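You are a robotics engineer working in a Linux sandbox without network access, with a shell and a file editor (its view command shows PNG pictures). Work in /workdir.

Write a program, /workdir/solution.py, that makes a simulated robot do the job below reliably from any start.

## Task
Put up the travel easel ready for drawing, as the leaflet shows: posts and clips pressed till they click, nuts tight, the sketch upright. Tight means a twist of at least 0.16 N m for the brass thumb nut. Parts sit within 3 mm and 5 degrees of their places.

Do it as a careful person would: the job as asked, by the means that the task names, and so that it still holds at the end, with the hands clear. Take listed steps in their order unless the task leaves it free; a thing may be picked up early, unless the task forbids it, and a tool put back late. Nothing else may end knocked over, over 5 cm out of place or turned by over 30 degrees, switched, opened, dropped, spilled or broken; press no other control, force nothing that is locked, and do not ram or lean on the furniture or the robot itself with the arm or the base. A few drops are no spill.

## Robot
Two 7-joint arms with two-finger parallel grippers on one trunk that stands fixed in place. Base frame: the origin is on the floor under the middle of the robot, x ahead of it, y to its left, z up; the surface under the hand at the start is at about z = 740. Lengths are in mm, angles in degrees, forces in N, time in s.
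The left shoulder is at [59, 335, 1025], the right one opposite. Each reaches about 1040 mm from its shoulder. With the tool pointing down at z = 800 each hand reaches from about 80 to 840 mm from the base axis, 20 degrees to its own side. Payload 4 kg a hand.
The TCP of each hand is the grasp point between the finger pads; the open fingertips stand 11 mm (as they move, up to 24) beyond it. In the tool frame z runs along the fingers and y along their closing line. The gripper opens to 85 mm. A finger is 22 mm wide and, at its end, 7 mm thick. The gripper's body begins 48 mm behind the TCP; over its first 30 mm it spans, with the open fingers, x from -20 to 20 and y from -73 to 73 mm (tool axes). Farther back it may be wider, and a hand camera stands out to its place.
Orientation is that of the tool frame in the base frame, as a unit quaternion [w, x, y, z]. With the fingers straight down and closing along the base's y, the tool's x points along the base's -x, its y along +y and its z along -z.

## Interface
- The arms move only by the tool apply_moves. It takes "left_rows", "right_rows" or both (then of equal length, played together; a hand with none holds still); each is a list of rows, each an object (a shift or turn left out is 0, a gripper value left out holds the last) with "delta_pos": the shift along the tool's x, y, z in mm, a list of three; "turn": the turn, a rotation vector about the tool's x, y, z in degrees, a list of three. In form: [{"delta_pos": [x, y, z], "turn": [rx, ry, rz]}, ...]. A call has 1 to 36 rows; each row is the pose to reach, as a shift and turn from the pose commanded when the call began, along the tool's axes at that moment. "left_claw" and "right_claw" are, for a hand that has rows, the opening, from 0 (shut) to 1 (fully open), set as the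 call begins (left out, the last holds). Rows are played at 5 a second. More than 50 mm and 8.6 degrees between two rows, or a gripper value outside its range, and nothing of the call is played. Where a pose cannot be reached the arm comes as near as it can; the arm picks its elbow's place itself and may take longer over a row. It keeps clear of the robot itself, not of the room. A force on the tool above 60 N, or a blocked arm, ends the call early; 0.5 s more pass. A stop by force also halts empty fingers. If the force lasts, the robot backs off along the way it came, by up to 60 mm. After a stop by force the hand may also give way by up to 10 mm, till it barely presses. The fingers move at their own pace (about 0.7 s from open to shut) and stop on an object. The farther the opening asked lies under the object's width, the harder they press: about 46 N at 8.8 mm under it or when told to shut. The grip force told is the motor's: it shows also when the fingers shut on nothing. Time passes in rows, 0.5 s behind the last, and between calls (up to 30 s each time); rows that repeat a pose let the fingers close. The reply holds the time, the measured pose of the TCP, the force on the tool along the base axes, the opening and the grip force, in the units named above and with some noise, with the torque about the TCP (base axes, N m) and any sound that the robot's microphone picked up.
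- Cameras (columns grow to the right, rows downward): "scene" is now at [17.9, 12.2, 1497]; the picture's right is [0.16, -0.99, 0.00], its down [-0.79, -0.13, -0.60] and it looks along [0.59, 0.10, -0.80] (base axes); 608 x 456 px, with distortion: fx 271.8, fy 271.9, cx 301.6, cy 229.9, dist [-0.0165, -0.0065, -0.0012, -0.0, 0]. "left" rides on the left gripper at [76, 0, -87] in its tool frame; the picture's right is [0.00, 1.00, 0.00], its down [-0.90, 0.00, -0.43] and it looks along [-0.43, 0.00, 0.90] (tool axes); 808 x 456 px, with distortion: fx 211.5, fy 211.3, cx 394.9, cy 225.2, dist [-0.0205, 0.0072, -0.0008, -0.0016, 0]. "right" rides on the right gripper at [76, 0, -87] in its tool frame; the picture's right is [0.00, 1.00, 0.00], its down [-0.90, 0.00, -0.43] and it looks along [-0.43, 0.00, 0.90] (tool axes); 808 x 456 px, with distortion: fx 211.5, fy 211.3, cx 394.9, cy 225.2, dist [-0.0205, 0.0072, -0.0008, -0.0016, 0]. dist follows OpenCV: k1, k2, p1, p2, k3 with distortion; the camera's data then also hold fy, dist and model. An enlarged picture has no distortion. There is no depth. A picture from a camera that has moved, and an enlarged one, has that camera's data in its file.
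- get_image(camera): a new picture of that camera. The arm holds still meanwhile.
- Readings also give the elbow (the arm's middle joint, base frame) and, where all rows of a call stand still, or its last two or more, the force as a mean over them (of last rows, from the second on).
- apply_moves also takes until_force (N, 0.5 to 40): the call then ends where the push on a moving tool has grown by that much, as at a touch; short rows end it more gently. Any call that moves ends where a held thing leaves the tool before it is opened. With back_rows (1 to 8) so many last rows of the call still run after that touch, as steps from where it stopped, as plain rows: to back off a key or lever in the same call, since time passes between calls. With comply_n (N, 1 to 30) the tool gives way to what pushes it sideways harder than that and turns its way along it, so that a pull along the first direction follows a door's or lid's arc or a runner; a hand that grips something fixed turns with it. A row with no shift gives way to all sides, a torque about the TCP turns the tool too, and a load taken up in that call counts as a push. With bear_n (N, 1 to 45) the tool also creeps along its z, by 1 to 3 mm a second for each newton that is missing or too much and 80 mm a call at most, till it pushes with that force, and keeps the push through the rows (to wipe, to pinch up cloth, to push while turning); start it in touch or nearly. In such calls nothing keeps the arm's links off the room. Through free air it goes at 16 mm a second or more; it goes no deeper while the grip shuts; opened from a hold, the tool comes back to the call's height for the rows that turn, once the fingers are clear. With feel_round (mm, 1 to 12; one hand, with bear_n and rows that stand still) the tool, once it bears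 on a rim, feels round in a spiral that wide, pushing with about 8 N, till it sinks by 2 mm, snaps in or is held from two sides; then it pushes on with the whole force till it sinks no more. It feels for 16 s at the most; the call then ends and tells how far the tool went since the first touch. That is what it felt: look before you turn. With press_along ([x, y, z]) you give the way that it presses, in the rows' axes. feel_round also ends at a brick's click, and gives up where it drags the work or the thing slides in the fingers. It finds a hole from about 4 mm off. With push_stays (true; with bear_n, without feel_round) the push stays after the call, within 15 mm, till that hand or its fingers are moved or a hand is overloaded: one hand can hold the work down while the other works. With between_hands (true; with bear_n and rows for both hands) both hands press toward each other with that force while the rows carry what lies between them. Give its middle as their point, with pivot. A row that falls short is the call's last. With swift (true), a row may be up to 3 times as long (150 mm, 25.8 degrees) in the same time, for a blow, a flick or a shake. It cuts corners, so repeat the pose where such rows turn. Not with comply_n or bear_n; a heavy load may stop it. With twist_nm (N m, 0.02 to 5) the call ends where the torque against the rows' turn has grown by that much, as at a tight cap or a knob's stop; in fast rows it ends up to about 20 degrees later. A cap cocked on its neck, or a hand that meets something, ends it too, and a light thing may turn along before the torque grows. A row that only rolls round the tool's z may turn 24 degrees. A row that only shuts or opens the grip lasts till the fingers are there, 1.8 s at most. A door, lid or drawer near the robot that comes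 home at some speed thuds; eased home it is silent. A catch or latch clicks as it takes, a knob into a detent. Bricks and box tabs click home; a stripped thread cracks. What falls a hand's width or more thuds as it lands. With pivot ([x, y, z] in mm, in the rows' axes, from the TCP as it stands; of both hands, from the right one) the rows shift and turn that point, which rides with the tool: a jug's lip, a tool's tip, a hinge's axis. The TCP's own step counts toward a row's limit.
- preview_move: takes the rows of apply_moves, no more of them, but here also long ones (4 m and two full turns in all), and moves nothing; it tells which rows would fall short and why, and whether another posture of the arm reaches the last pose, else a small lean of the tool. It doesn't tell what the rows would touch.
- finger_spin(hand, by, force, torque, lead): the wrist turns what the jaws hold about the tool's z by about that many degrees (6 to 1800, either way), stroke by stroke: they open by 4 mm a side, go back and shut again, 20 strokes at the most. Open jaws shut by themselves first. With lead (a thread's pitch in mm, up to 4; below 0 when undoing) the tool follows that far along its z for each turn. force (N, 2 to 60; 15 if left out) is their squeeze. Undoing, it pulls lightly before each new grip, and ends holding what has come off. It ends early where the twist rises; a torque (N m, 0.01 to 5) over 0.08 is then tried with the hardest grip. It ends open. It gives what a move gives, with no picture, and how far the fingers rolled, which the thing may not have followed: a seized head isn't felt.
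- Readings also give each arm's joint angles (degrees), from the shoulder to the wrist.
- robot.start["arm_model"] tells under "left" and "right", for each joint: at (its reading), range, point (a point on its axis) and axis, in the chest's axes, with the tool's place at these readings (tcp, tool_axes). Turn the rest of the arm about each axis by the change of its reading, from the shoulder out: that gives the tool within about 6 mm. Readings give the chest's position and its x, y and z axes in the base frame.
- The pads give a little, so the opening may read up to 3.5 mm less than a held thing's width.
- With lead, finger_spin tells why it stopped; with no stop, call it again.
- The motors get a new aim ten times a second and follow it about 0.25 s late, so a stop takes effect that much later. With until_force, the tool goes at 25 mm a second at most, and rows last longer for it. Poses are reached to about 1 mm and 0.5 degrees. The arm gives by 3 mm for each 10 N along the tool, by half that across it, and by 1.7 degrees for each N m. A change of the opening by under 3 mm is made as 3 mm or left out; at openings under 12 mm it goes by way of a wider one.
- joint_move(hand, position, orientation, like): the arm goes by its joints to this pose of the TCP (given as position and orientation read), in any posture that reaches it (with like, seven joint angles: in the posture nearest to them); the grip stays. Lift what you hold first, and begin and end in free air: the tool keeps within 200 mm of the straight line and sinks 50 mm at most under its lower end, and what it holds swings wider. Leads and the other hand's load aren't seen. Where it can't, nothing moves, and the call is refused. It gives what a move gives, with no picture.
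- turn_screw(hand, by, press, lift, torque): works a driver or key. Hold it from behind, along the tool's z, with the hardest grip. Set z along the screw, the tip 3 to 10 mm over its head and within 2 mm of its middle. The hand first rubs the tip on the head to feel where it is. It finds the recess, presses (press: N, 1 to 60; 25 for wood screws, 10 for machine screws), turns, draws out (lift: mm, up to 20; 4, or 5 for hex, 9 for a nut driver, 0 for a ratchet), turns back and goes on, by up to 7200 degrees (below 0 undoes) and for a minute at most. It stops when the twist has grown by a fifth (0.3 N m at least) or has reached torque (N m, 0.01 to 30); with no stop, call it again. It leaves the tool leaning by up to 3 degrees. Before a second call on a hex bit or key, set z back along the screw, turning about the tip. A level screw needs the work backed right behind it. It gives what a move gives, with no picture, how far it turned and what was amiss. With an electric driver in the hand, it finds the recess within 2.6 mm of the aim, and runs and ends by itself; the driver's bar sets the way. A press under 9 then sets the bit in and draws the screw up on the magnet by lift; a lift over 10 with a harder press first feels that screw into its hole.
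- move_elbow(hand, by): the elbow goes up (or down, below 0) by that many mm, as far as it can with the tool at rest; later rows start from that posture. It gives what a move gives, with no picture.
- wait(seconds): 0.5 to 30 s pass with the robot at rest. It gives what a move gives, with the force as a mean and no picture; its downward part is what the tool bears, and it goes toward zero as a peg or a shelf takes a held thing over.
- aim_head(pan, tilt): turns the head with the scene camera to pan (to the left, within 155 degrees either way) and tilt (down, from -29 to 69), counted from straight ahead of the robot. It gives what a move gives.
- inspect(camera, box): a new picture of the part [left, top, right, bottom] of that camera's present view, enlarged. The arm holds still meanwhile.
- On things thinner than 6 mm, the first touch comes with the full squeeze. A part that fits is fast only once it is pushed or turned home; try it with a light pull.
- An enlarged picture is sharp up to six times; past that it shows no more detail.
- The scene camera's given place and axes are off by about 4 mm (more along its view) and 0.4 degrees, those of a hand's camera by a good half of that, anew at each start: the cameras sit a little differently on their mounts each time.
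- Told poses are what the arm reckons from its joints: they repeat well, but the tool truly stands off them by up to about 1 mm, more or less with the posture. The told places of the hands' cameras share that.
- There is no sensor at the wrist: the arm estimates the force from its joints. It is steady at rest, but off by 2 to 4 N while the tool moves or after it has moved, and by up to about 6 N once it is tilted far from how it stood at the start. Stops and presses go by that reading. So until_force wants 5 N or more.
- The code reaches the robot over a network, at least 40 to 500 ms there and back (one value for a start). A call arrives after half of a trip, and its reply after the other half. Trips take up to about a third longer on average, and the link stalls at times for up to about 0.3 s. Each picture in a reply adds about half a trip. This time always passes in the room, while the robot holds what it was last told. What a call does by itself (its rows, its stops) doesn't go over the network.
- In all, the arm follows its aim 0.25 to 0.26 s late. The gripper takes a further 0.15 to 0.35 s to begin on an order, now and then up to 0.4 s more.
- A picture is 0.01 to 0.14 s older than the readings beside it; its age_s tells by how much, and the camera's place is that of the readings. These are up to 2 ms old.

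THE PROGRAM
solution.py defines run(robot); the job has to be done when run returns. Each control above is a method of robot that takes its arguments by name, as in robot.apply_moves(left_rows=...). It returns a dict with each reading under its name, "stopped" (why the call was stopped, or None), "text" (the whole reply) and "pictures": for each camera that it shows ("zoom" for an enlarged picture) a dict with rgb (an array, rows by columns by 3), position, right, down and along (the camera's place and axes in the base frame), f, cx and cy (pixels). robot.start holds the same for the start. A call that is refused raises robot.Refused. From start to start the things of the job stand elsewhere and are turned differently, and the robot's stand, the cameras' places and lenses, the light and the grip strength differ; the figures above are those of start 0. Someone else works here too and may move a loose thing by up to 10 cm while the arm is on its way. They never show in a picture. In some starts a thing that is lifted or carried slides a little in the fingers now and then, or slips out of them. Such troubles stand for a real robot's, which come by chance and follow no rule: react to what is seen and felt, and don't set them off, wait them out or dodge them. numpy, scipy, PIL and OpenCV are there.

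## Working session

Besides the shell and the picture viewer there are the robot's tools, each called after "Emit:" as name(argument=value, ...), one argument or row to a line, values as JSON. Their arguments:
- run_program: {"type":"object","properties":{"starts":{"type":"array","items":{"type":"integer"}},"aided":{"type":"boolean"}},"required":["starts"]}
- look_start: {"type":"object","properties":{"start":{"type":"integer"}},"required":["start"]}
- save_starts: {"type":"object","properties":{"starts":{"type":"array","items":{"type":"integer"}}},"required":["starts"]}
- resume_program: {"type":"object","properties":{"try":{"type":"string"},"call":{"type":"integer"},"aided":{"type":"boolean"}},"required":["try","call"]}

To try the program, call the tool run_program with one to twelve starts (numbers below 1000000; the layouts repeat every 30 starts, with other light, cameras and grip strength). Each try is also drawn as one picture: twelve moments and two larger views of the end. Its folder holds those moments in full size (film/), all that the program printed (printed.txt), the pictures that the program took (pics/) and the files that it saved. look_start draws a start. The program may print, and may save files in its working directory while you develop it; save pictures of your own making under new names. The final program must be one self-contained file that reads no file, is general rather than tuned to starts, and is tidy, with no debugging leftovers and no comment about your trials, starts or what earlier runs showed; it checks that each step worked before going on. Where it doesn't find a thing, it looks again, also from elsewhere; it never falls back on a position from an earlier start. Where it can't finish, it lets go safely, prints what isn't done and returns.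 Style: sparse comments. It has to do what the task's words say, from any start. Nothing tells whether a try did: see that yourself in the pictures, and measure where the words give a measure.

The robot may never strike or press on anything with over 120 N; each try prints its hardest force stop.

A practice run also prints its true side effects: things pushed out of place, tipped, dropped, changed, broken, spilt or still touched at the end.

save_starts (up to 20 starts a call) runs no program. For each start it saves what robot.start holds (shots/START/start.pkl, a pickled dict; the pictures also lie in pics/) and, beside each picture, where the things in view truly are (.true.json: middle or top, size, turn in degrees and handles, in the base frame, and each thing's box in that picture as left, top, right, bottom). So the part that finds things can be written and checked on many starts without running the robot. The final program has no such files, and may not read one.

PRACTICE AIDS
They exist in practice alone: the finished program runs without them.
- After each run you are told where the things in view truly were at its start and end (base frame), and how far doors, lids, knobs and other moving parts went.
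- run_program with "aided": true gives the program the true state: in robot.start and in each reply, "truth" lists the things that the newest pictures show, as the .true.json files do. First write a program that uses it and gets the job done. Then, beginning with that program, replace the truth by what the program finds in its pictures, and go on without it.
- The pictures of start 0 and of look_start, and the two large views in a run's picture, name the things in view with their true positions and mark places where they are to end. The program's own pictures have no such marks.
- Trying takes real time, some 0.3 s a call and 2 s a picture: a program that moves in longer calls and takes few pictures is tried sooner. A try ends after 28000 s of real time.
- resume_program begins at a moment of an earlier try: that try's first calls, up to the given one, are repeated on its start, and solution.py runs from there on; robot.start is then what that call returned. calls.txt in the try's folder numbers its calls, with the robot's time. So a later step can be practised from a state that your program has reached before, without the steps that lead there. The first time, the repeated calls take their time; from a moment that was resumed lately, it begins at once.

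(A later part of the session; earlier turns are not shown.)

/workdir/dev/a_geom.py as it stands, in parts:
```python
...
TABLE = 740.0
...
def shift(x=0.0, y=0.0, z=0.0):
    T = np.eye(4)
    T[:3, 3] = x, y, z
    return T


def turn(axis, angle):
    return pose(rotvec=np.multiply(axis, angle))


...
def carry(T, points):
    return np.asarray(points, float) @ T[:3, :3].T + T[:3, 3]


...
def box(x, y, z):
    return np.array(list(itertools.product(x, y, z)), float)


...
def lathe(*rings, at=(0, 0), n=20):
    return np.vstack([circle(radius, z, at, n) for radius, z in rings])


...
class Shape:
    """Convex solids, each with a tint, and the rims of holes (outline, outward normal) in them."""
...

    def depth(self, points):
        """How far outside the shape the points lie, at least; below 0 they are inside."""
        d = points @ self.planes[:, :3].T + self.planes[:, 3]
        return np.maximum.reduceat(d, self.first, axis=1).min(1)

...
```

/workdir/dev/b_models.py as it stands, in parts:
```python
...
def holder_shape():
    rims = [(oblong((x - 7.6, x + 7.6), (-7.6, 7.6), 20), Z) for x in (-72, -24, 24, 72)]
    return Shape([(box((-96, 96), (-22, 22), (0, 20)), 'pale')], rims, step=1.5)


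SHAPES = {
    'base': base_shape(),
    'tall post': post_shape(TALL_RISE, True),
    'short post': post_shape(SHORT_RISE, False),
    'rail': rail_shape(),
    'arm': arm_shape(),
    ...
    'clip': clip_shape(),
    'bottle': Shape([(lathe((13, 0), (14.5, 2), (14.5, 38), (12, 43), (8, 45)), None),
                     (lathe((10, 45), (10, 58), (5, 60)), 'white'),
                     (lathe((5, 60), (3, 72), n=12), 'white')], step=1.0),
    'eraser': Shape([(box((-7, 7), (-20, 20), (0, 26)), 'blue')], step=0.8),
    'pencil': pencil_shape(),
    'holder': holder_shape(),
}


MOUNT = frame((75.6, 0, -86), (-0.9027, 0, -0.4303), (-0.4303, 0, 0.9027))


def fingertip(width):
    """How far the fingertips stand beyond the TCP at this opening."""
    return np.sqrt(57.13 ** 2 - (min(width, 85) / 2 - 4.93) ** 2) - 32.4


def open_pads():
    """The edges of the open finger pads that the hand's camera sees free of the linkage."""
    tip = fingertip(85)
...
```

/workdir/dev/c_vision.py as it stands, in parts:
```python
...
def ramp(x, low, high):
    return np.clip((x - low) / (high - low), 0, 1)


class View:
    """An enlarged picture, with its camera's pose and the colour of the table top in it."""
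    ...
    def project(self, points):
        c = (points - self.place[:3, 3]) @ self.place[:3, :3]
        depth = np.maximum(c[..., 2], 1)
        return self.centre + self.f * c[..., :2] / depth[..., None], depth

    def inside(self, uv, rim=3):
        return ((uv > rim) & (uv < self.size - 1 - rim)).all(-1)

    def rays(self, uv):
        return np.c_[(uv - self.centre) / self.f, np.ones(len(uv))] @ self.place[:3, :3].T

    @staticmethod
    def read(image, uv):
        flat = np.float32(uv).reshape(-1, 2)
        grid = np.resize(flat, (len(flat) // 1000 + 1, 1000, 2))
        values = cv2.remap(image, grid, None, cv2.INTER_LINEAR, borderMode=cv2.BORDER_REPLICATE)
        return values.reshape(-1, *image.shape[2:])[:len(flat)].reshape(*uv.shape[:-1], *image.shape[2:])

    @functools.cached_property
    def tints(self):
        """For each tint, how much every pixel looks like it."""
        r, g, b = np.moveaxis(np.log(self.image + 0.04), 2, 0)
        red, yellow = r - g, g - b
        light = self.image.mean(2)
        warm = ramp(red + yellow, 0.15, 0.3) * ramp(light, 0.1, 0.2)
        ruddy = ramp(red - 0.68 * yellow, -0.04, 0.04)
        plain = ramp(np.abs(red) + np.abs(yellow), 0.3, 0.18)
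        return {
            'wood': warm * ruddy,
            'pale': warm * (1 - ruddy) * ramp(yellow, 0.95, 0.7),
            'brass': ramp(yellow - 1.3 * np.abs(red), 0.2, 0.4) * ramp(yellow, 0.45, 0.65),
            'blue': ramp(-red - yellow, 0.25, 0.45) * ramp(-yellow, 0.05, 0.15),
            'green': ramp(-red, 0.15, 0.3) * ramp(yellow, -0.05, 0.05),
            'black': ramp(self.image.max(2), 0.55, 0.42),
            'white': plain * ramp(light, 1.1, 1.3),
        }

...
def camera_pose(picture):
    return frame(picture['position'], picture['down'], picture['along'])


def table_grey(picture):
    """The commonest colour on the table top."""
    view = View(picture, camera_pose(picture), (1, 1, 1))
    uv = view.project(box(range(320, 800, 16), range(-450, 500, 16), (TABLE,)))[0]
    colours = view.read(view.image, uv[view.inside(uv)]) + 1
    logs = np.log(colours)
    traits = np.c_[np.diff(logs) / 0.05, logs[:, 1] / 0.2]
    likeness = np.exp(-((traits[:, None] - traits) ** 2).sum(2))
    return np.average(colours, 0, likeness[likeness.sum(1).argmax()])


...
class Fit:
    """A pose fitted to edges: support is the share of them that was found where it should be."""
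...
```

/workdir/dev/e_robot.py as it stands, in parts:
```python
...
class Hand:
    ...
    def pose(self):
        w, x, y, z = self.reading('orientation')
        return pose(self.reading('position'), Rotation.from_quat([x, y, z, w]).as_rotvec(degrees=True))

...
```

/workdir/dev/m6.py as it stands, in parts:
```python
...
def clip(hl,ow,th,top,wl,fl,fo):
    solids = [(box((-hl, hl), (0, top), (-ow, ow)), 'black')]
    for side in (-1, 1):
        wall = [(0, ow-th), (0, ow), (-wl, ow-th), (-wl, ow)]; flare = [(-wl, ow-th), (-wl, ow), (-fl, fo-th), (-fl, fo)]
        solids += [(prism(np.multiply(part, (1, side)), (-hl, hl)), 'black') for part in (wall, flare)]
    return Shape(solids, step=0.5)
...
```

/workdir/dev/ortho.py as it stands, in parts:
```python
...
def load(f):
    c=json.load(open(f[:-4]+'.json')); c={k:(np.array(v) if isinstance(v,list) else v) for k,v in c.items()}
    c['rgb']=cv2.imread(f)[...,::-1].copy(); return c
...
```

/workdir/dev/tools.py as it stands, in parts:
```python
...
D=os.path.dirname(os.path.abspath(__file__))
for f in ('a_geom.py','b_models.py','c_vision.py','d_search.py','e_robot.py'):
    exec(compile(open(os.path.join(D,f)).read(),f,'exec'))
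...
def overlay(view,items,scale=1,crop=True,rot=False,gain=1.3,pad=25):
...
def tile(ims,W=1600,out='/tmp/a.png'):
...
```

Emit:
run_program(
  starts=[1,9,11,18,24,27],
)

```text
start 1: the program ran to its end; ended at 20 s after 15 calls; force stops 0; side effects: none; picture: runs/009_start1/film.png
truly, at the start (base frame, mm): travel easel base middle [650.0, 108.0, 751.0], turned -83.0 degrees; easel cross rail middle [629.0, 322.0, 746.0], turned 0.0 degrees; sloping easel arm middle [654.0, -96.0, 762.0], turned -91.0 degrees; sloping easel arm middle [615.0, -354.0, 762.0], turned -157.0 degrees; easel ledge middle [714.0, 399.0, 752.0], turned -5.0 degrees; notched plywood board middle [597.0, 537.0, 824.0], turned -8.0 degrees; spiral drawing pad middle [588.0, 483.0, 820.0], turned -8.0 degrees; green drafting pencil middle [495.0, 162.0, 756.0], turned -104.0 degrees; blue gum eraser middle [441.0, -288.0, 753.0], turned -151.0 degrees; sealed sepia bottle middle [448.0, -159.0, 776.0], turned -24.0 degrees; short easel post middle [428.0, -8.0, 750.0], turned -45.0 degrees; short easel post middle [503.0, -298.0, 750.0], turned -118.0 degrees; tall easel post middle [608.0, -179.0, 804.0], turned -14.0 degrees; tall easel post middle [654.0, -191.0, 804.0], turned -104.0 degrees; brass thumb nut middle [497.0, -69.0, 746.0], turned -153.0 degrees; brass thumb nut middle [426.0, -85.0, 746.0], turned -165.0 degrees
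truly, at the end (base frame, mm): travel easel base middle [650.0, 108.0, 751.0], turned -83.0 degrees; easel cross rail middle [629.0, 322.0, 746.0], turned 0.0 degrees; sloping easel arm middle [654.0, -96.0, 762.0], turned -91.0 degrees; sloping easel arm middle [615.0, -354.0, 762.0], turned -157.0 degrees; easel ledge middle [714.0, 399.0, 752.0], turned -5.0 degrees; notched plywood board middle [597.0, 537.0, 824.0], turned -8.0 degrees; spiral drawing pad middle [588.0, 483.0, 820.0], turned -8.0 degrees; green drafting pencil middle [495.0, 162.0, 756.0], turned -104.0 degrees; blue gum eraser middle [441.0, -288.0, 753.0], turned -151.0 degrees; sealed sepia bottle middle [448.0, -159.0, 776.0], turned -24.0 degrees; short easel post middle [428.0, -8.0, 750.0], turned -45.0 degrees; short easel post middle [503.0, -298.0, 750.0], turned -118.0 degrees; tall easel post middle [608.0, -179.0, 804.0], turned -14.0 degrees; tall easel post middle [654.0, -191.0, 804.0], turned -104.0 degrees; brass thumb nut middle [497.0, -69.0, 746.0], turned -153.0 degrees; brass thumb nut middle [426.0, -85.0, 746.0], turned -165.0 degrees
left True -1 False [152.  40.] [-42.3, 0.4, 19.2, 105.6, -0.2, 74.0, 41.7] [0.5 0.2]
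right True 1 False [170.  40.] [-69.6, 1.4, -8.8, 104.4, 0.4, 74.5, 40.5] [0.8 0.4]

start 9: the program ran to its end; ended at 14 s after 14 calls; force stops 0; side effects: none; picture: runs/009_start9/film.png
truly, at the start (base frame, mm): travel easel base middle [564.0, -39.0, 751.0], turned -80.0 degrees; easel cross rail middle [520.0, 175.0, 746.0], turned 0.0 degrees; sloping easel arm middle [528.0, -250.0, 762.0], turned -90.0 degrees; sloping easel arm middle [477.0, -483.0, 762.0], turned -110.0 degrees; easel ledge middle [610.0, 235.0, 752.0], turned 1.0 degrees; notched plywood board middle [470.0, 402.0, 824.0], turned 5.0 degrees; spiral drawing pad middle [474.0, 348.0, 820.0], turned 5.0 degrees; green drafting pencil middle [361.0, -12.0, 756.0], turned -125.0 degrees; blue gum eraser middle [332.0, -436.0, 753.0], turned -91.0 degrees; sealed sepia bottle middle [330.0, -313.0, 776.0], turned -106.0 degrees; short easel post middle [417.0, -288.0, 750.0], turned 116.0 degrees; short easel post middle [647.0, -311.0, 750.0], turned 173.0 degrees; tall easel post middle [506.0, -365.0, 804.0], turned 0.0 degrees; tall easel post middle [554.0, -365.0, 804.0], turned -90.0 degrees; brass thumb nut middle [302.0, -117.0, 746.0], turned -142.0 degrees; brass thumb nut middle [376.0, -247.0, 746.0], turned -105.0 degrees
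truly, at the end (base frame, mm): travel easel base middle [564.0, -39.0, 751.0], turned -80.0 degrees; easel cross rail middle [520.0, 175.0, 746.0], turned 0.0 degrees; sloping easel arm middle [528.0, -250.0, 762.0], turned -90.0 degrees; sloping easel arm middle [477.0, -483.0, 762.0], turned -110.0 degrees; easel ledge middle [610.0, 235.0, 752.0], turned 1.0 degrees; notched plywood board middle [470.0, 402.0, 824.0], turned 5.0 degrees; spiral drawing pad middle [474.0, 348.0, 820.0], turned 5.0 degrees; green drafting pencil middle [361.0, -12.0, 756.0], turned -125.0 degrees; blue gum eraser middle [332.0, -436.0, 753.0], turned -91.0 degrees; sealed sepia bottle middle [330.0, -313.0, 776.0], turned -106.0 degrees; short easel post middle [417.0, -288.0, 750.0], turned 116.0 degrees; short easel post middle [647.0, -311.0, 750.0], turned 173.0 degrees; tall easel post middle [506.0, -365.0, 804.0], turned 0.0 degrees; tall easel post middle [554.0, -365.0, 804.0], turned -90.0 degrees; brass thumb nut middle [302.0, -117.0, 746.0], turned -142.0 degrees; brass thumb nut middle [376.0, -247.0, 746.0], turned -105.0 degrees
left True -1 False [137.  40.] [-16.3, 0.0, 45.2, 105.8, 0.2, 74.4, 41.8] [1.5 0.3]
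right True 0 True [-162.   40.] [-0.8, -1.3, 60.5, 106.5, 0.9, 74.0, 40.9] [0.3 0.3]

start 11: the program ran to its end; ended at 16 s after 15 calls; force stops 0; side effects: none; picture: runs/009_start11/film.png
truly, at the start (base frame, mm): travel easel base middle [552.0, 45.0, 751.0], turned -89.0 degrees; easel cross rail middle [480.0, 272.0, 746.0], turned 2.0 degrees; sloping easel arm middle [373.0, 113.0, 762.0], turned 3.0 degrees; sloping easel arm middle [559.0, -181.0, 762.0], turned -94.0 degrees; easel ledge middle [515.0, 338.0, 752.0], turned 2.0 degrees; notched plywood board middle [483.0, 505.0, 824.0], turned 28.0 degrees; spiral drawing pad middle [507.0, 456.0, 820.0], turned 28.0 degrees; green drafting pencil middle [425.0, 29.0, 756.0], turned -89.0 degrees; blue gum eraser middle [541.0, -378.0, 753.0], turned 105.0 degrees; sealed sepia bottle middle [701.0, -55.0, 776.0], turned -91.0 degrees; short easel post middle [823.0, -130.0, 750.0], turned -70.0 degrees; short easel post middle [780.0, -182.0, 750.0], turned -73.0 degrees; tall easel post middle [534.0, -275.0, 804.0], turned -5.0 degrees; tall easel post middle [582.0, -279.0, 804.0], turned -95.0 degrees; brass thumb nut middle [634.0, -345.0, 746.0], turned -154.0 degrees; brass thumb nut middle [693.0, 117.0, 746.0], turned 56.0 degrees
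truly, at the end (base frame, mm): travel easel base middle [552.0, 45.0, 751.0], turned -89.0 degrees; easel cross rail middle [480.0, 272.0, 746.0], turned 2.0 degrees; sloping easel arm middle [373.0, 113.0, 762.0], turned 3.0 degrees; sloping easel arm middle [559.0, -181.0, 762.0], turned -94.0 degrees; easel ledge middle [515.0, 338.0, 752.0], turned 2.0 degrees; notched plywood board middle [483.0, 505.0, 824.0], turned 28.0 degrees; spiral drawing pad middle [507.0, 456.0, 820.0], turned 28.0 degrees; green drafting pencil middle [425.0, 29.0, 756.0], turned -89.0 degrees; blue gum eraser middle [541.0, -378.0, 753.0], turned 105.0 degrees; sealed sepia bottle middle [701.0, -55.0, 776.0], turned -91.0 degrees; short easel post middle [823.0, -130.0, 750.0], turned -70.0 degrees; short easel post middle [780.0, -182.0, 750.0], turned -73.0 degrees; tall easel post middle [534.0, -275.0, 804.0], turned -5.0 degrees; tall easel post middle [582.0, -279.0, 804.0], turned -95.0 degrees; brass thumb nut middle [634.0, -345.0, 746.0], turned -154.0 degrees; brass thumb nut middle [693.0, 117.0, 746.0], turned 56.0 degrees
left True -1 False [148.  40.] [-33.0, 0.0, 28.1, 105.9, 0.4, 74.0, 41.3] [0.4 0.5]
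right True 1 False [175.  40.] [-127.3, 6.9, -71.9, 103.5, 6.9, 74.5, 33.6] [0.4 0.2]

start 18: the program ran to its end; ended at 19 s after 14 calls; force stops 0; side effects: none; picture: runs/009_start18/film.png
truly, at the start (base frame, mm): travel easel base middle [570.0, -41.0, 751.0], turned -90.0 degrees; easel cross rail middle [543.0, 170.0, 746.0], turned -6.0 degrees; sloping easel arm middle [540.0, -254.0, 762.0], turned -97.0 degrees; sloping easel arm middle [578.0, -302.0, 762.0], turned -90.0 degrees; easel ledge middle [566.0, 249.0, 752.0], turned 0.0 degrees; notched plywood board middle [647.0, 372.0, 824.0], turned -7.0 degrees; spiral drawing pad middle [639.0, 319.0, 820.0], turned -7.0 degrees; green drafting pencil middle [405.0, -29.0, 756.0], turned -92.0 degrees; blue gum eraser middle [389.0, -311.0, 753.0], turned 91.0 degrees; sealed sepia bottle middle [612.0, -513.0, 776.0], turned -59.0 degrees; short easel post middle [376.0, -248.0, 750.0], turned -158.0 degrees; short easel post middle [661.0, -435.0, 750.0], turned 35.0 degrees; tall easel post middle [558.0, -351.0, 804.0], turned 0.0 degrees; tall easel post middle [606.0, -351.0, 804.0], turned -90.0 degrees; brass thumb nut middle [410.0, -181.0, 746.0], turned -101.0 degrees; brass thumb nut middle [578.0, -442.0, 746.0], turned -45.0 degrees
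truly, at the end (base frame, mm): travel easel base middle [570.0, -41.0, 751.0], turned -90.0 degrees; easel cross rail middle [543.0, 170.0, 746.0], turned -6.0 degrees; sloping easel arm middle [540.0, -254.0, 762.0], turned -97.0 degrees; sloping easel arm middle [578.0, -302.0, 762.0], turned -90.0 degrees; easel ledge middle [566.0, 249.0, 752.0], turned 0.0 degrees; notched plywood board middle [647.0, 372.0, 824.0], turned -7.0 degrees; spiral drawing pad middle [639.0, 319.0, 820.0], turned -7.0 degrees; green drafting pencil middle [405.0, -29.0, 756.0], turned -92.0 degrees; blue gum eraser middle [389.0, -311.0, 753.0], turned 91.0 degrees; sealed sepia bottle middle [612.0, -513.0, 776.0], turned -59.0 degrees; short easel post middle [376.0, -248.0, 750.0], turned -158.0 degrees; short easel post middle [661.0, -435.0, 750.0], turned 35.0 degrees; tall easel post middle [558.0, -351.0, 804.0], turned 0.0 degrees; tall easel post middle [606.0, -351.0, 804.0], turned -90.0 degrees; brass thumb nut middle [410.0, -181.0, 746.0], turned -101.0 degrees; brass thumb nut middle [578.0, -442.0, 746.0], turned -45.0 degrees
left True -1 False [147.  40.] [-29.6, -0.3, 32.0, 106.1, -0.1, 73.7, 41.6] [0.1 0.4]
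right True 0 True [-164.   40.] [-19.6, -0.3, 42.2, 106.1, 0.0, 74.3, 41.8] [1.1 0.2]

start 24: the program ran to its end; ended at 14 s after 14 calls; force stops 0; side effects: none; picture: runs/009_start24/film.png
truly, at the start (base frame, mm): travel easel base middle [420.0, 9.0, 751.0], turned -90.0 degrees; easel cross rail middle [450.0, 226.0, 746.0], turned 6.0 degrees; sloping easel arm middle [401.0, -194.0, 762.0], turned -87.0 degrees; sloping easel arm middle [447.0, -248.0, 762.0], turned -90.0 degrees; easel ledge middle [428.0, 294.0, 752.0], turned 0.0 degrees; notched plywood board middle [515.0, 430.0, 824.0], turned -20.0 degrees; spiral drawing pad middle [496.0, 379.0, 820.0], turned -20.0 degrees; green drafting pencil middle [266.0, 41.0, 756.0], turned -104.0 degrees; blue gum eraser middle [505.0, -467.0, 753.0], turned 95.0 degrees; sealed sepia bottle middle [418.0, -470.0, 776.0], turned 7.0 degrees; short easel post middle [253.0, -85.0, 750.0], turned -18.0 degrees; short easel post middle [577.0, -87.0, 750.0], turned -97.0 degrees; tall easel post middle [431.0, -344.0, 804.0], turned 12.0 degrees; tall easel post middle [478.0, -334.0, 804.0], turned -78.0 degrees; brass thumb nut middle [576.0, 48.0, 746.0], turned -171.0 degrees; brass thumb nut middle [563.0, -172.0, 746.0], turned -63.0 degrees
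truly, at the end (base frame, mm): travel easel base middle [420.0, 9.0, 751.0], turned -90.0 degrees; easel cross rail middle [450.0, 226.0, 746.0], turned 6.0 degrees; sloping easel arm middle [401.0, -194.0, 762.0], turned -87.0 degrees; sloping easel arm middle [447.0, -248.0, 762.0], turned -90.0 degrees; easel ledge middle [428.0, 294.0, 752.0], turned 0.0 degrees; notched plywood board middle [515.0, 430.0, 824.0], turned -20.0 degrees; spiral drawing pad middle [496.0, 379.0, 820.0], turned -20.0 degrees; green drafting pencil middle [266.0, 41.0, 756.0], turned -104.0 degrees; blue gum eraser middle [505.0, -467.0, 753.0], turned 95.0 degrees; sealed sepia bottle middle [418.0, -470.0, 776.0], turned 7.0 degrees; short easel post middle [253.0, -85.0, 750.0], turned -18.0 degrees; short easel post middle [577.0, -87.0, 750.0], turned -97.0 degrees; tall easel post middle [431.0, -344.0, 804.0], turned 12.0 degrees; tall easel post middle [478.0, -334.0, 804.0], turned -78.0 degrees; brass thumb nut middle [576.0, 48.0, 746.0], turned -171.0 degrees; brass thumb nut middle [563.0, -172.0, 746.0], turned -63.0 degrees
left True -1 False [137.  40.] [-31.8, -0.1, 29.3, 105.8, 0.1, 74.1, 41.2] [1.4 0.2]
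right True 0 True [-158.   40.] [-35.2, 0.0, 26.4, 106.0, -0.2, 73.9, 41.8] [0.8 0.2]

start 27: the program ran to its end; ended at 15 s after 15 calls; force stops 0; side effects: none; picture: runs/009_start27/film.png
truly, at the start (base frame, mm): travel easel base middle [521.0, 166.0, 751.0], turned -88.0 degrees; easel cross rail middle [536.0, 366.0, 746.0], turned 0.0 degrees; sloping easel arm middle [329.0, -58.0, 762.0], turned 178.0 degrees; sloping easel arm middle [537.0, -100.0, 762.0], turned -93.0 degrees; easel ledge middle [526.0, 445.0, 752.0], turned 2.0 degrees; notched plywood board middle [549.0, 594.0, 824.0], turned -23.0 degrees; spiral drawing pad middle [527.0, 544.0, 820.0], turned -23.0 degrees; green drafting pencil middle [336.0, 142.0, 756.0], turned -98.0 degrees; blue gum eraser middle [664.0, 69.0, 753.0], turned -106.0 degrees; sealed sepia bottle middle [720.0, -300.0, 776.0], turned 140.0 degrees; short easel post middle [390.0, -121.0, 750.0], turned -79.0 degrees; short easel post middle [564.0, -324.0, 750.0], turned 155.0 degrees; tall easel post middle [497.0, -179.0, 804.0], turned 10.0 degrees; tall easel post middle [544.0, -171.0, 804.0], turned -80.0 degrees; brass thumb nut middle [628.0, -46.0, 746.0], turned 105.0 degrees; brass thumb nut middle [344.0, 343.0, 746.0], turned 19.0 degrees
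truly, at the end (base frame, mm): travel easel base middle [521.0, 166.0, 751.0], turned -88.0 degrees; easel cross rail middle [536.0, 366.0, 746.0], turned 0.0 degrees; sloping easel arm middle [329.0, -58.0, 762.0], turned 178.0 degrees; sloping easel arm middle [537.0, -100.0, 762.0], turned -93.0 degrees; easel ledge middle [526.0, 445.0, 752.0], turned 2.0 degrees; notched plywood board middle [549.0, 594.0, 824.0], turned -23.0 degrees; spiral drawing pad middle [527.0, 544.0, 820.0], turned -23.0 degrees; green drafting pencil middle [336.0, 142.0, 756.0], turned -98.0 degrees; blue gum eraser middle [664.0, 69.0, 753.0], turned -106.0 degrees; sealed sepia bottle middle [720.0, -300.0, 776.0], turned 140.0 degrees; short easel post middle [390.0, -121.0, 750.0], turned -79.0 degrees; short easel post middle [564.0, -324.0, 750.0], turned 155.0 degrees; tall easel post middle [497.0, -179.0, 804.0], turned 10.0 degrees; tall easel post middle [544.0, -171.0, 804.0], turned -80.0 degrees; brass thumb nut middle [628.0, -46.0, 746.0], turned 105.0 degrees; brass thumb nut middle [344.0, 343.0, 746.0], turned 19.0 degrees
left True -1 False [168.  40.] [-83.8, 1.8, -23.4, 104.3, 0.8, 74.3, 40.4] [0.9 0.3]
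right True 1 False [162.  40.] [-61.1, 0.8, 0.1, 105.0, 0.0, 74.2, 41.2] [0.7 0.1]
```

```bash
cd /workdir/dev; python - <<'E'
from tools import *
ims=[]
for s in (1,11,24):
    d=pickle.load(open(f'../runs/009_start{s}/survey.pkl','rb')); im=d['p']['rgb'][...,::-1]; print(im.shape,d['p']['f'],d['greys'])
    ims.append(cv2.resize(im[:620],None,fx=.88,fy=.88,interpolation=cv2.INTER_AREA))
tile(ims)
E
```

```text
(878, 1754, 3) 781.4 {'scene': array([104.17, 105.8 , 103.7 ], dtype=float32), 'right': array([126.4 , 126.45, 121.29], dtype=float32), 'left': array([131.31, 133.87, 127.55], dtype=float32)}
(878, 1754, 3) 777.1 {'scene': array([103.65, 135.83, 155.46], dtype=float32), 'right': array([152.55, 148.5 , 146.51], dtype=float32), 'left': array([138.31, 132.53, 128.68], dtype=float32)}
(880, 1761, 3) 855.7 {'scene': array([148.51, 144.68, 139.58], dtype=float32), 'right': array([183.  , 184.39, 181.56], dtype=float32), 'left': array([169.05, 161.61, 158.35], dtype=float32)}
```

View /tmp/a.png

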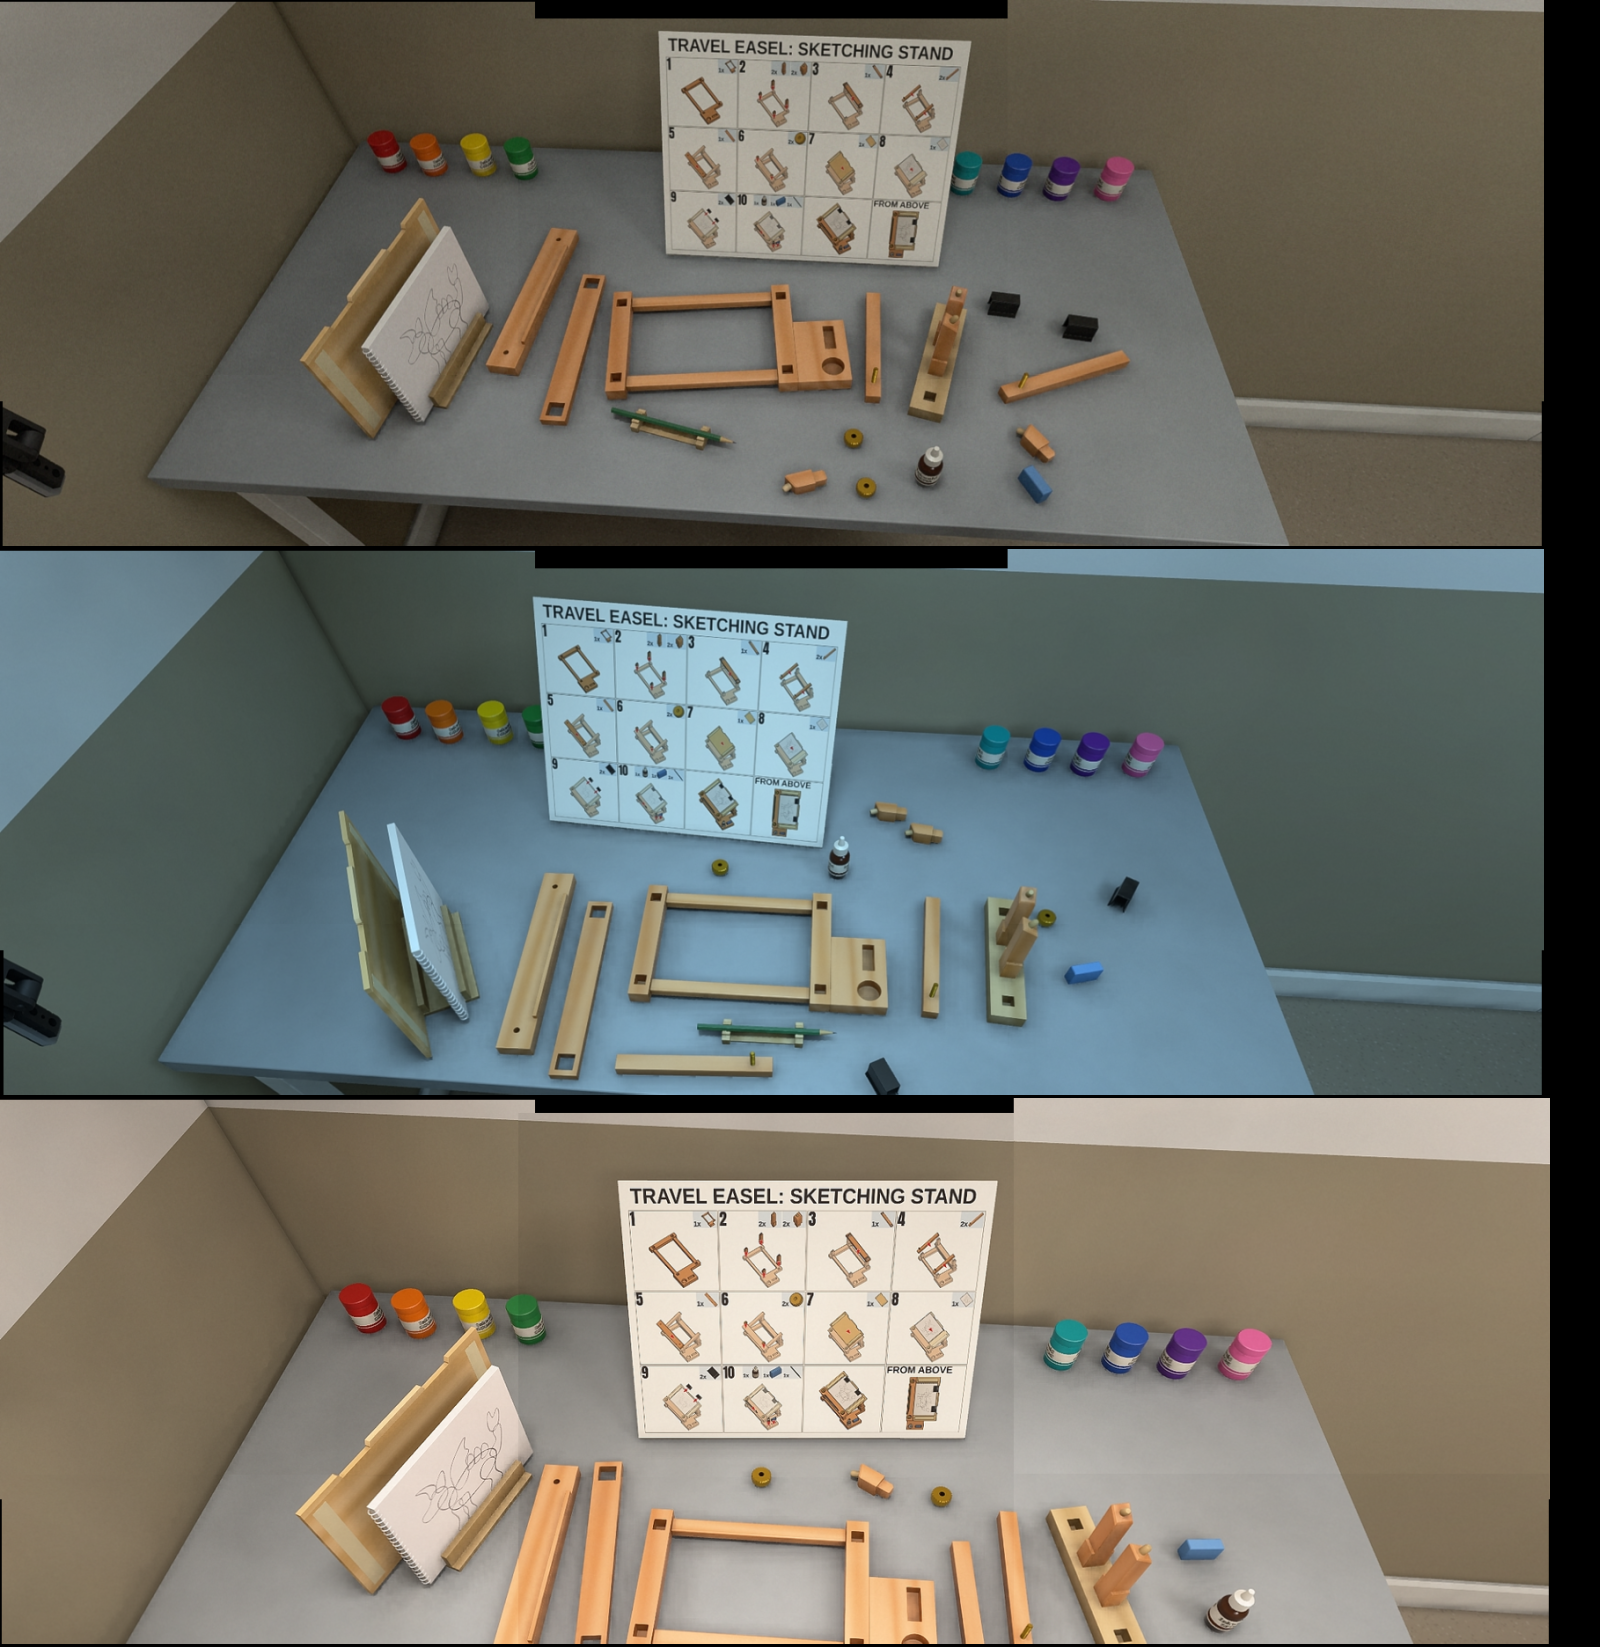

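```bash
cd /workdir/dev; cat >> tools.py <<'E'
def survey(s,run='009'):
    d=pickle.load(open(f'../runs/{run}_start{s}/survey.pkl','rb')); v=View(d['p'],camera_pose(d['p']),d['greys']['scene']); return v
COL=dict(wood=(0,110,255),pale=(160,255,255),brass=(0,255,0),blue=(255,0,0),green=(0,120,0),black=(255,0,255),white=(255,255,255),dark=(255,0,255))
def tintmap(v): return np.clip(sum(v.tints[k][...,None]*np.array(COL[k]) for k in v.tints),0,255).astype('u1')
E
python - <<'E'
from tools import *
ims=[]
for s,y in ((1,210),(11,230),(24,280),(27,250)):
    v=survey(s); ims.append(tintmap(v)[y:y+400,250:1500])
tile(ims,1260)
v=survey(1)
from scipy.optimize import least_squares
for s,uv in ((1,[(659,31),(971,41),(938,267),(666,253)]),(11,[(533,597-549),(847,622-549),(823,847-549),(549,820-549)]),(24,[(618,1181-1098),(997,1181-1098),(965,1439-1098),(639,1438-1098)])):
    v=survey(s); uv=np.array(uv)/.88
    def f(p):
        T=pose((p[0],p[1],742),Z*p[2])@turn(X,p[3]); return (v.project(carry(T,[(-p[4],p[5],0),(p[4],p[5],0),(p[4],0,0),(-p[4],0,0)]))[0]-uv).ravel()
    r=least_squares(f,[800,0,-90,55,210,300]); print(r.x,r.cost)
E
```

```text
[824.92   4.18 -89.91  59.68 211.52 302.  ] 0.7767666855414711
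[762.08 181.46 -93.85  59.57 212.16 300.22] 0.7838555539997162
[646.22   4.38 -86.15  59.66 210.4  301.19] 0.19905085833838126
```

View /tmp/a.png

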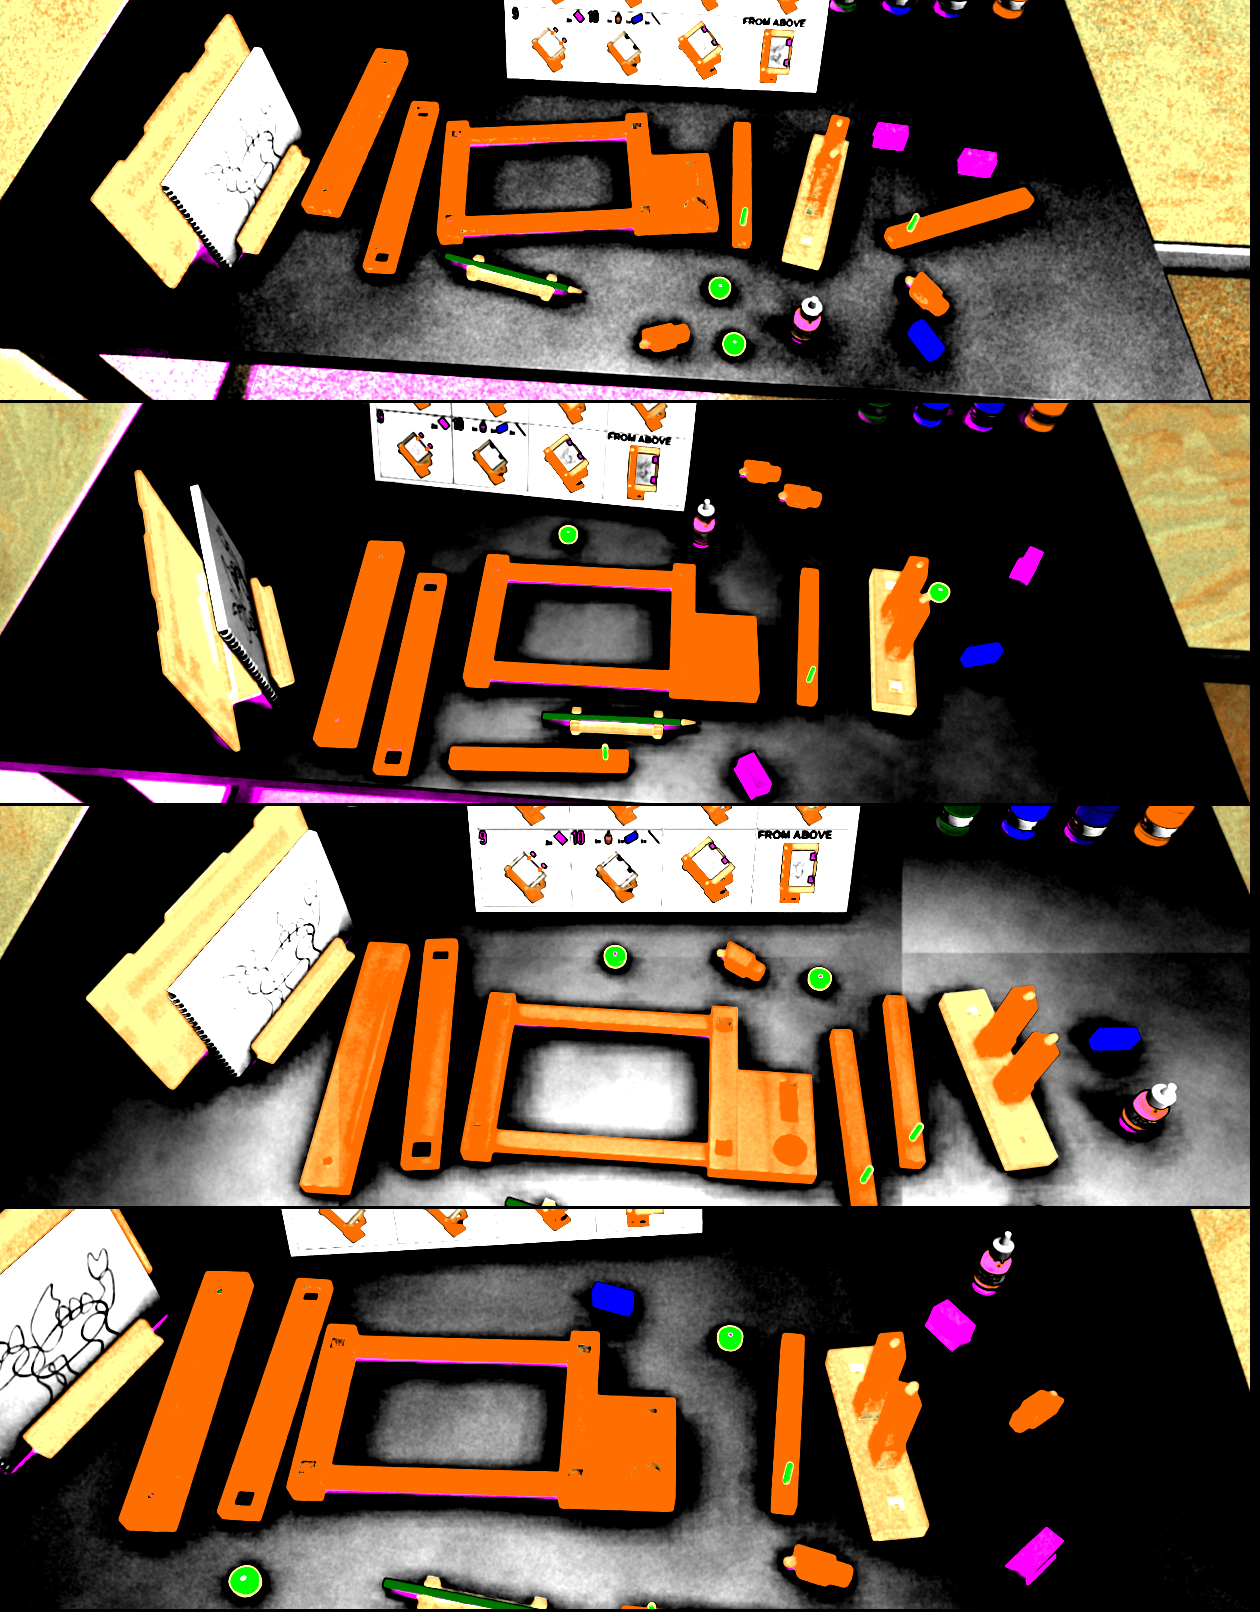

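```bash
cd /workdir/dev; python - <<'E'
s=open('c_vision.py').read()
s=s.replace("""        ruddy = ramp(red - 0.68 * yellow, -0.04, 0.04)
""","""        ruddy = red - 0.68 * yellow
""")
s=s.replace("""'wood': warm * ruddy,
            'pale': warm * (1 - ruddy) * ramp(yellow, 0.95, 0.7),""","""'wood': warm * ramp(ruddy, -0.07, 0),
            'pale': warm * ramp(ruddy, 0.04, -0.03) * ramp(yellow, 0.95, 0.7),""")
s=s.replace("ramp(light, 1.1, 1.3)","ramp(light, 0.6, 1.5)")
s=s.replace("""    return np.average(colours, 0, likeness[likeness.sum(1).argmax()])""","""    alike = colours[likeness[likeness.sum(1).argmax()] > 0.1]
    return alike.mean(0) * np.percentile(alike[:, 1], 70) / alike[:, 1].mean()""")
open('c_vision.py','w').write(s)
s=open('a_geom.py').read()
s=s.replace('''    def depth(self, points):''','''    @staticmethod
    def union(members):
        solids = [(carry(T, corners), tint) for shape, T in members
                  for corners, tint in zip(shape.solids, shape.tints)]
        rims = [(carry(T, outline), T[:3, :3] @ normal) for shape, T in members for outline, normal in shape.rims]
        return Shape(solids, rims, 1.5)

    def depth(self, points):''')
open('a_geom.py','w').write(s)
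s=open('b_models.py').read()
s=s.replace("""Shape([(lathe((13, 0), (14.5, 2), (14.5, 38), (12, 43), (8, 45)), None),
                     (lathe((10, 45), (10, 58), (5, 60)), 'white'),
                     (lathe((5, 60), (3, 72), n=12), 'white')], step=1.0),""","""Shape([(lathe((13, 0), (14.5, 2), (14.5, 27)), None),
                     (lathe((14.5, 27), (14.5, 38), (12, 43), (8, 45.7)), 'black'),
                     (lathe((10.1, 45.7), (10.1, 58), (5, 60)), 'white'),
                     (lathe((5, 60), (3, 72), n=12), 'white')], step=1.0),""")
s=s.replace("""    'holder': holder_shape(),
}
""","""    'holder': holder_shape(),
    'cradle': Shape([(box((x - 5, x + 5), (-15, 15), (0, 17)), 'pale') for x in (-49, 41)]
                    + [(box((-44, 36), (-8, 8), (0, 4)), 'pale')]),
    'rack': Shape([(box((-75, 75), (-76, 16), (0, 6)), None)]
                  + [(box((-75, 75), (y - 3, y + 3), (6, 28)), 'pale') for y in (-65, 5)], step=3),
    'leaflet': Shape([(carry(turn(X, 60), box((-210, 210), (0, 300), (0, 3))), 'white')], step=4),
}
UPRIGHT = turn(X, 90)
RIDERS = {
    'rack': [('board', shift(z=6) @ UPRIGHT), ('pad', shift(0, -51, 6) @ UPRIGHT)],
    'holder': [('tall post', shift(x, 0, 20)) for x in (-24, 24)],
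    'cradle': [('pencil', shift(z=15.7))],
}
""")
open('b_models.py','w').write(s)
E
cat > d_search.py <<'E'


def paint(canvas, outlines, value=1):
    for points in outlines:
        hull = cv2.convexHull(np.float32(np.clip(points, -1e4, 1e4)))
        cv2.fillConvexPoly(canvas, np.int32(hull * 8), value, shift=3)


def unexplained(view, things):
    """The view's tints, less what the known things (shape, pose) cover."""
    known = np.zeros(view.image.shape[:2], np.uint8)
    for shape, T, *_ in [*things, *view.blockers]:
        for solid in shape.solids:
            uv, depth = view.project(carry(T, solid))
            if depth.min() > 5:
                paint(known, [uv])
    known = cv2.dilate(known, np.ones((3, 3)))
    return {name: tint * (1 - known) for name, tint in view.tints.items()}


def stencils(shape, T, eye, origin, pixel, half):
    """For each tint, weights on the level through origin: positive in the outline, negative round it."""
    names = sorted(set(shape.tints) - {None})
    labels = np.zeros((2 * half + 1, 2 * half + 1), np.uint8)
    placed = [carry(T, solid) for solid in shape.solids]
    for k in np.argsort([-np.linalg.norm(points.mean(0) - eye) for points in placed]):
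        rays = placed[k] - eye
        shadow = eye + rays * (origin[2] - eye[2]) / rays[:, 2:] - origin
        tint = shape.tints[k]
        paint(labels, [shadow[:, :2] / pixel + half], names.index(tint) + 1 if tint else 9)
    layers = []
    for k in range(len(names)):
        inside = np.uint8(labels == k + 1)
        ring = cv2.dilate(inside, np.ones((5, 5))) * (labels == 0)
        layers.append(inside - ring * 0.7 * inside.sum() / max(ring.sum(), 1))
    return np.float32(np.dstack(layers) / max(np.count_nonzero((labels > 0) & (labels < 9)), 1))


def likely_poses(view, tints, shape, rest, area, count=4):
    """Where in the area (x and y limits) the shape, lying as in rest, best matches the tints."""
    corners = carry(rest, shape.corners)
    height, width = corners[:, 2].max(), np.hypot(*corners[:, :2].T).max()
    pixel = np.clip(shape.radius / 35, 1.5, 6)
    cell = int(np.clip(7000 / height, 6 * pixel + 90, 280) / pixel / 2)
    half = int((width * 1.15 + height * 0.7) / pixel) + 4
    steps = np.arange(-cell - half, cell + half + 1) * pixel
    names = sorted(set(shape.tints) - {None})
    eye, found = view.place[:3, 3], []
    yaws = np.linspace(0, 360, int(2 * np.pi * width / pixel / 1.7), endpoint=False)
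    for x, y in itertools.product(*(np.arange(low + cell * pixel, high + cell * pixel, 2 * cell * pixel)
                                    for low, high in area)):
        origin = np.array([x, y, TABLE + height / 2])
        uv = np.float32(view.project(origin + np.dstack(np.meshgrid(steps, steps, 0)))[0])
        maps = np.dstack([cv2.remap(tints[name], uv, None, cv2.INTER_LINEAR) for name in names])
        best, best_yaw = np.zeros((2, 2 * cell + 1, 2 * cell + 1))
        for yaw in yaws:
            weights = stencils(shape, pose((x, y, TABLE), Z * yaw) @ rest, eye, origin, pixel, half)
            if maps.sum() * weights.max() < 0.3:
                break
            score = cv2.matchTemplate(maps, weights, cv2.TM_CCORR)
            best_yaw[score > best] = yaw
            best = np.maximum(best, score)
        for row, column in np.argwhere((best > 0.2) & (best == cv2.dilate(best, np.ones((9, 9))))):
            at = (x + (column - cell) * pixel, y + (row - cell) * pixel, TABLE)
            found.append((best[row, column], pose(at, Z * best_yaw[row, column]) @ rest))
    found.sort(key=lambda item: -item[0])
    return [item for item in found[:count] if item[0] > 0.6 * found[0][0]]
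E
cat > t1.py <<'E'
from tools import *
import time
AREA=((170,900),(-640,720))
LEVEL=(6,6,2,.3,.3,6)
ims=[]
for s in map(int,sys.argv[1:]):
    v=survey(s); known=[]; t00=time.time(); out=[]
    for kind in 'base leaflet rack holder cradle ledge rail arm arm bottle eraser nut nut short short clip clip'.split():
        kind={'short':'short post'}.get(kind,kind); t0=time.time()
        sh=SHAPES[kind]; rest=np.eye(4)
        if kind in RIDERS: sh=Shape.union([(sh,np.eye(4))]+[(SHAPES[k],T) for k,T in RIDERS[kind]])
        if kind=='short post': rest=shift(z=10)@turn(Y,90)@shift(z=-12)
        if kind=='clip': rest=shift(z=24.8)@UPRIGHT
        c=likely_poses(v,unexplained(v,known),sh,rest,AREA); t1=time.time()
        F=[(sc,Fit(sh,T,[v],known,give=LEVEL,reach=6)) for sc,T in c]
        out.append(f'{kind} {t1-t0:.1f}s '+' | '.join(f'{sc:.2f} {f.support:.2f} {f.tint:.2f}' for sc,f in F))
        if F:
            f=max(F,key=lambda a:a[0]+a[1].score)[1]; known.append((sh,f.pose))
    print(s,round(time.time()-t00),'; '.join(out))
    ims.append(overlay(v,known,1,gain=1.1,pad=10)[150:])
tile(ims)
E
python t1.py 1 11 24
```

```text
1 123 base 3.2s 0.92 0.98 0.98; leaflet 19.6s 0.69 1.00 0.79 | 0.59 0.47 0.76 | 0.52 0.59 0.69 | 0.52 0.31 0.72; rack 30.2s 0.70 0.69 0.87 | 0.52 0.06 0.56 | 0.51 0.19 0.66 | 0.50 0.07 0.57; holder 21.0s 0.78 0.89 0.83 | 0.50 0.54 0.64; cradle 5.2s 0.67 0.69 0.80 | 0.44 0.40 0.50; ledge 2.1s 0.91 0.69 0.92 | 0.87 0.77 0.96 | 0.69 0.31 0.75 | 0.69 0.30 0.75; rail 2.1s 0.93 0.84 0.97 | 0.58 0.32 0.68; arm 11.5s 0.87 0.99 0.96 | 0.84 0.75 0.93 | 0.75 0.52 0.75 | 0.70 0.61 0.73; arm 11.2s 0.84 0.75 0.93 | 0.75 0.52 0.75; bottle 7.9s 0.47 0.90 0.70 | 0.40 0.29 0.60 | 0.39 0.21 0.54 | 0.37 0.33 0.59; eraser 0.1s 0.78 0.80 0.82 | 0.70 0.78 0.82; nut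 0.1s 0.82 0.87 0.80 | 0.75 0.87 0.80; nut 0.1s 0.75 0.87 0.80; short post 3.0s 0.80 0.72 0.87 | 0.75 0.73 0.86 | 0.52 0.25 0.48 | 0.51 0.28 0.52; short post 2.9s 0.75 0.73 0.86 | 0.52 0.25 0.48 | 0.51 0.28 0.52 | 0.47 0.32 0.80; clip 0.5s 0.85 0.93 0.91 | 0.81 0.93 0.90 | 0.70 0.35 0.78 | 0.61 0.50 0.74; clip 0.4s 0.81 0.93 0.90 | 0.70 0.35 0.78 | 0.61 0.50 0.74 | 0.60 0.38 0.71
11 125 base 2.7s 0.88 0.97 0.97; leaflet 16.5s 0.63 0.35 0.74 | 0.57 0.36 0.74 | 0.52 0.84 0.75 | 0.49 0.19 0.72; rack 31.3s 0.56 0.41 0.66 | 0.54 0.32 0.74 | 0.49 0.32 0.56 | 0.46 0.07 0.51; holder 23.6s 0.84 0.86 0.85; cradle 5.4s 0.63 0.83 0.73; ledge 2.1s 0.91 0.96 0.98 | 0.64 0.30 0.73 | 0.64 0.27 0.72 | 0.64 0.29 0.76; rail 2.0s 0.85 0.70 0.92 | 0.70 0.38 0.89 | 0.53 0.47 0.53; arm 11.0s 0.86 1.00 0.87 | 0.82 0.66 0.92 | 0.73 0.75 0.71 | 0.70 0.66 0.91; arm 11.0s 0.82 0.66 0.92 | 0.70 0.66 0.91 | 0.54 0.26 0.46 | 0.50 0.29 0.58; bottle 9.1s 0.45 0.89 0.64 | 0.37 0.24 0.49 | 0.35 0.28 0.45 | 0.34 0.17 0.43; eraser 0.1s 0.78 0.79 0.83 | 0.78 0.79 0.82; nut 0.1s 0.77 0.92 0.77 | 0.76 0.93 0.79 | 0.55 0.52 0.96 | 0.52 0.46 0.99; nut 0.1s 0.77 0.92 0.77 | 0.55 0.52 0.96 | 0.52 0.46 0.99; short post 4.0s 0.77 0.74 0.86 | 0.77 0.72 0.86 | 0.61 0.31 0.85 | 0.61 0.44 0.88; short post 4.0s 0.77 0.72 0.86 | 0.61 0.31 0.85 | 0.61 0.44 0.88 | 0.60 0.53 0.96; clip 0.5s 0.80 0.93 0.86 | 0.73 0.93 0.89 | 0.67 0.95 0.89 | 0.64 0.53 0.78; clip 0.5s 0.67 0.95 0.89 | 0.64 0.53 0.78 | 0.64 0.43 0.78 | 0.58 0.28 0.88
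24 138 base 3.1s 0.88 0.94 0.94; leaflet 19.3s 0.63 1.00 0.79 | 0.56 0.78 0.77 | 0.51 0.28 0.82 | 0.51 0.27 0.80; rack 32.4s 0.67 0.58 0.91 | 0.59 0.47 0.87 | 0.48 0.05 0.72 | 0.44 0.09 0.57; holder 25.6s 0.83 0.85 0.88 | 0.53 0.22 0.65; cradle 6.1s 0.61 0.69 0.80; ledge 2.6s 0.88 0.67 0.87 | 0.79 0.46 0.88 | 0.63 0.26 0.78 | 0.63 0.22 0.78; rail 2.4s 0.85 0.70 0.92 | 0.79 0.62 0.89 | 0.77 0.43 0.87; arm 12.4s 0.88 0.89 0.79 | 0.84 0.89 0.80 | 0.70 0.65 0.69; arm 13.6s 0.84 0.89 0.80; bottle 10.4s 0.40 0.17 0.63 | 0.40 0.21 0.63 | 0.39 0.59 0.63 | 0.35 0.08 0.33; eraser 0.1s 0.76 0.69 0.80 | 0.71 0.47 0.90 | 0.70 0.31 0.87 | 0.69 0.42 0.99; nut 0.1s 0.78 1.00 0.80 | 0.77 1.00 0.82 | 0.61 0.47 0.89 | 0.60 0.43 0.86; nut 0.1s 0.78 1.00 0.80 | 0.61 0.47 0.89 | 0.60 0.43 0.86 | 0.55 0.40 1.00; short post 4.3s 0.77 0.69 0.87 | 0.76 0.69 0.87 | 0.74 0.48 0.78 | 0.68 0.47 0.78; short post 3.9s 0.74 0.48 0.78 | 0.68 0.47 0.78 | 0.62 0.31 0.89 | 0.61 0.38 0.95; clip 0.5s 0.83 0.90 0.84 | 0.80 0.98 0.86; clip 0.3s 0.83 0.90 0.84
```

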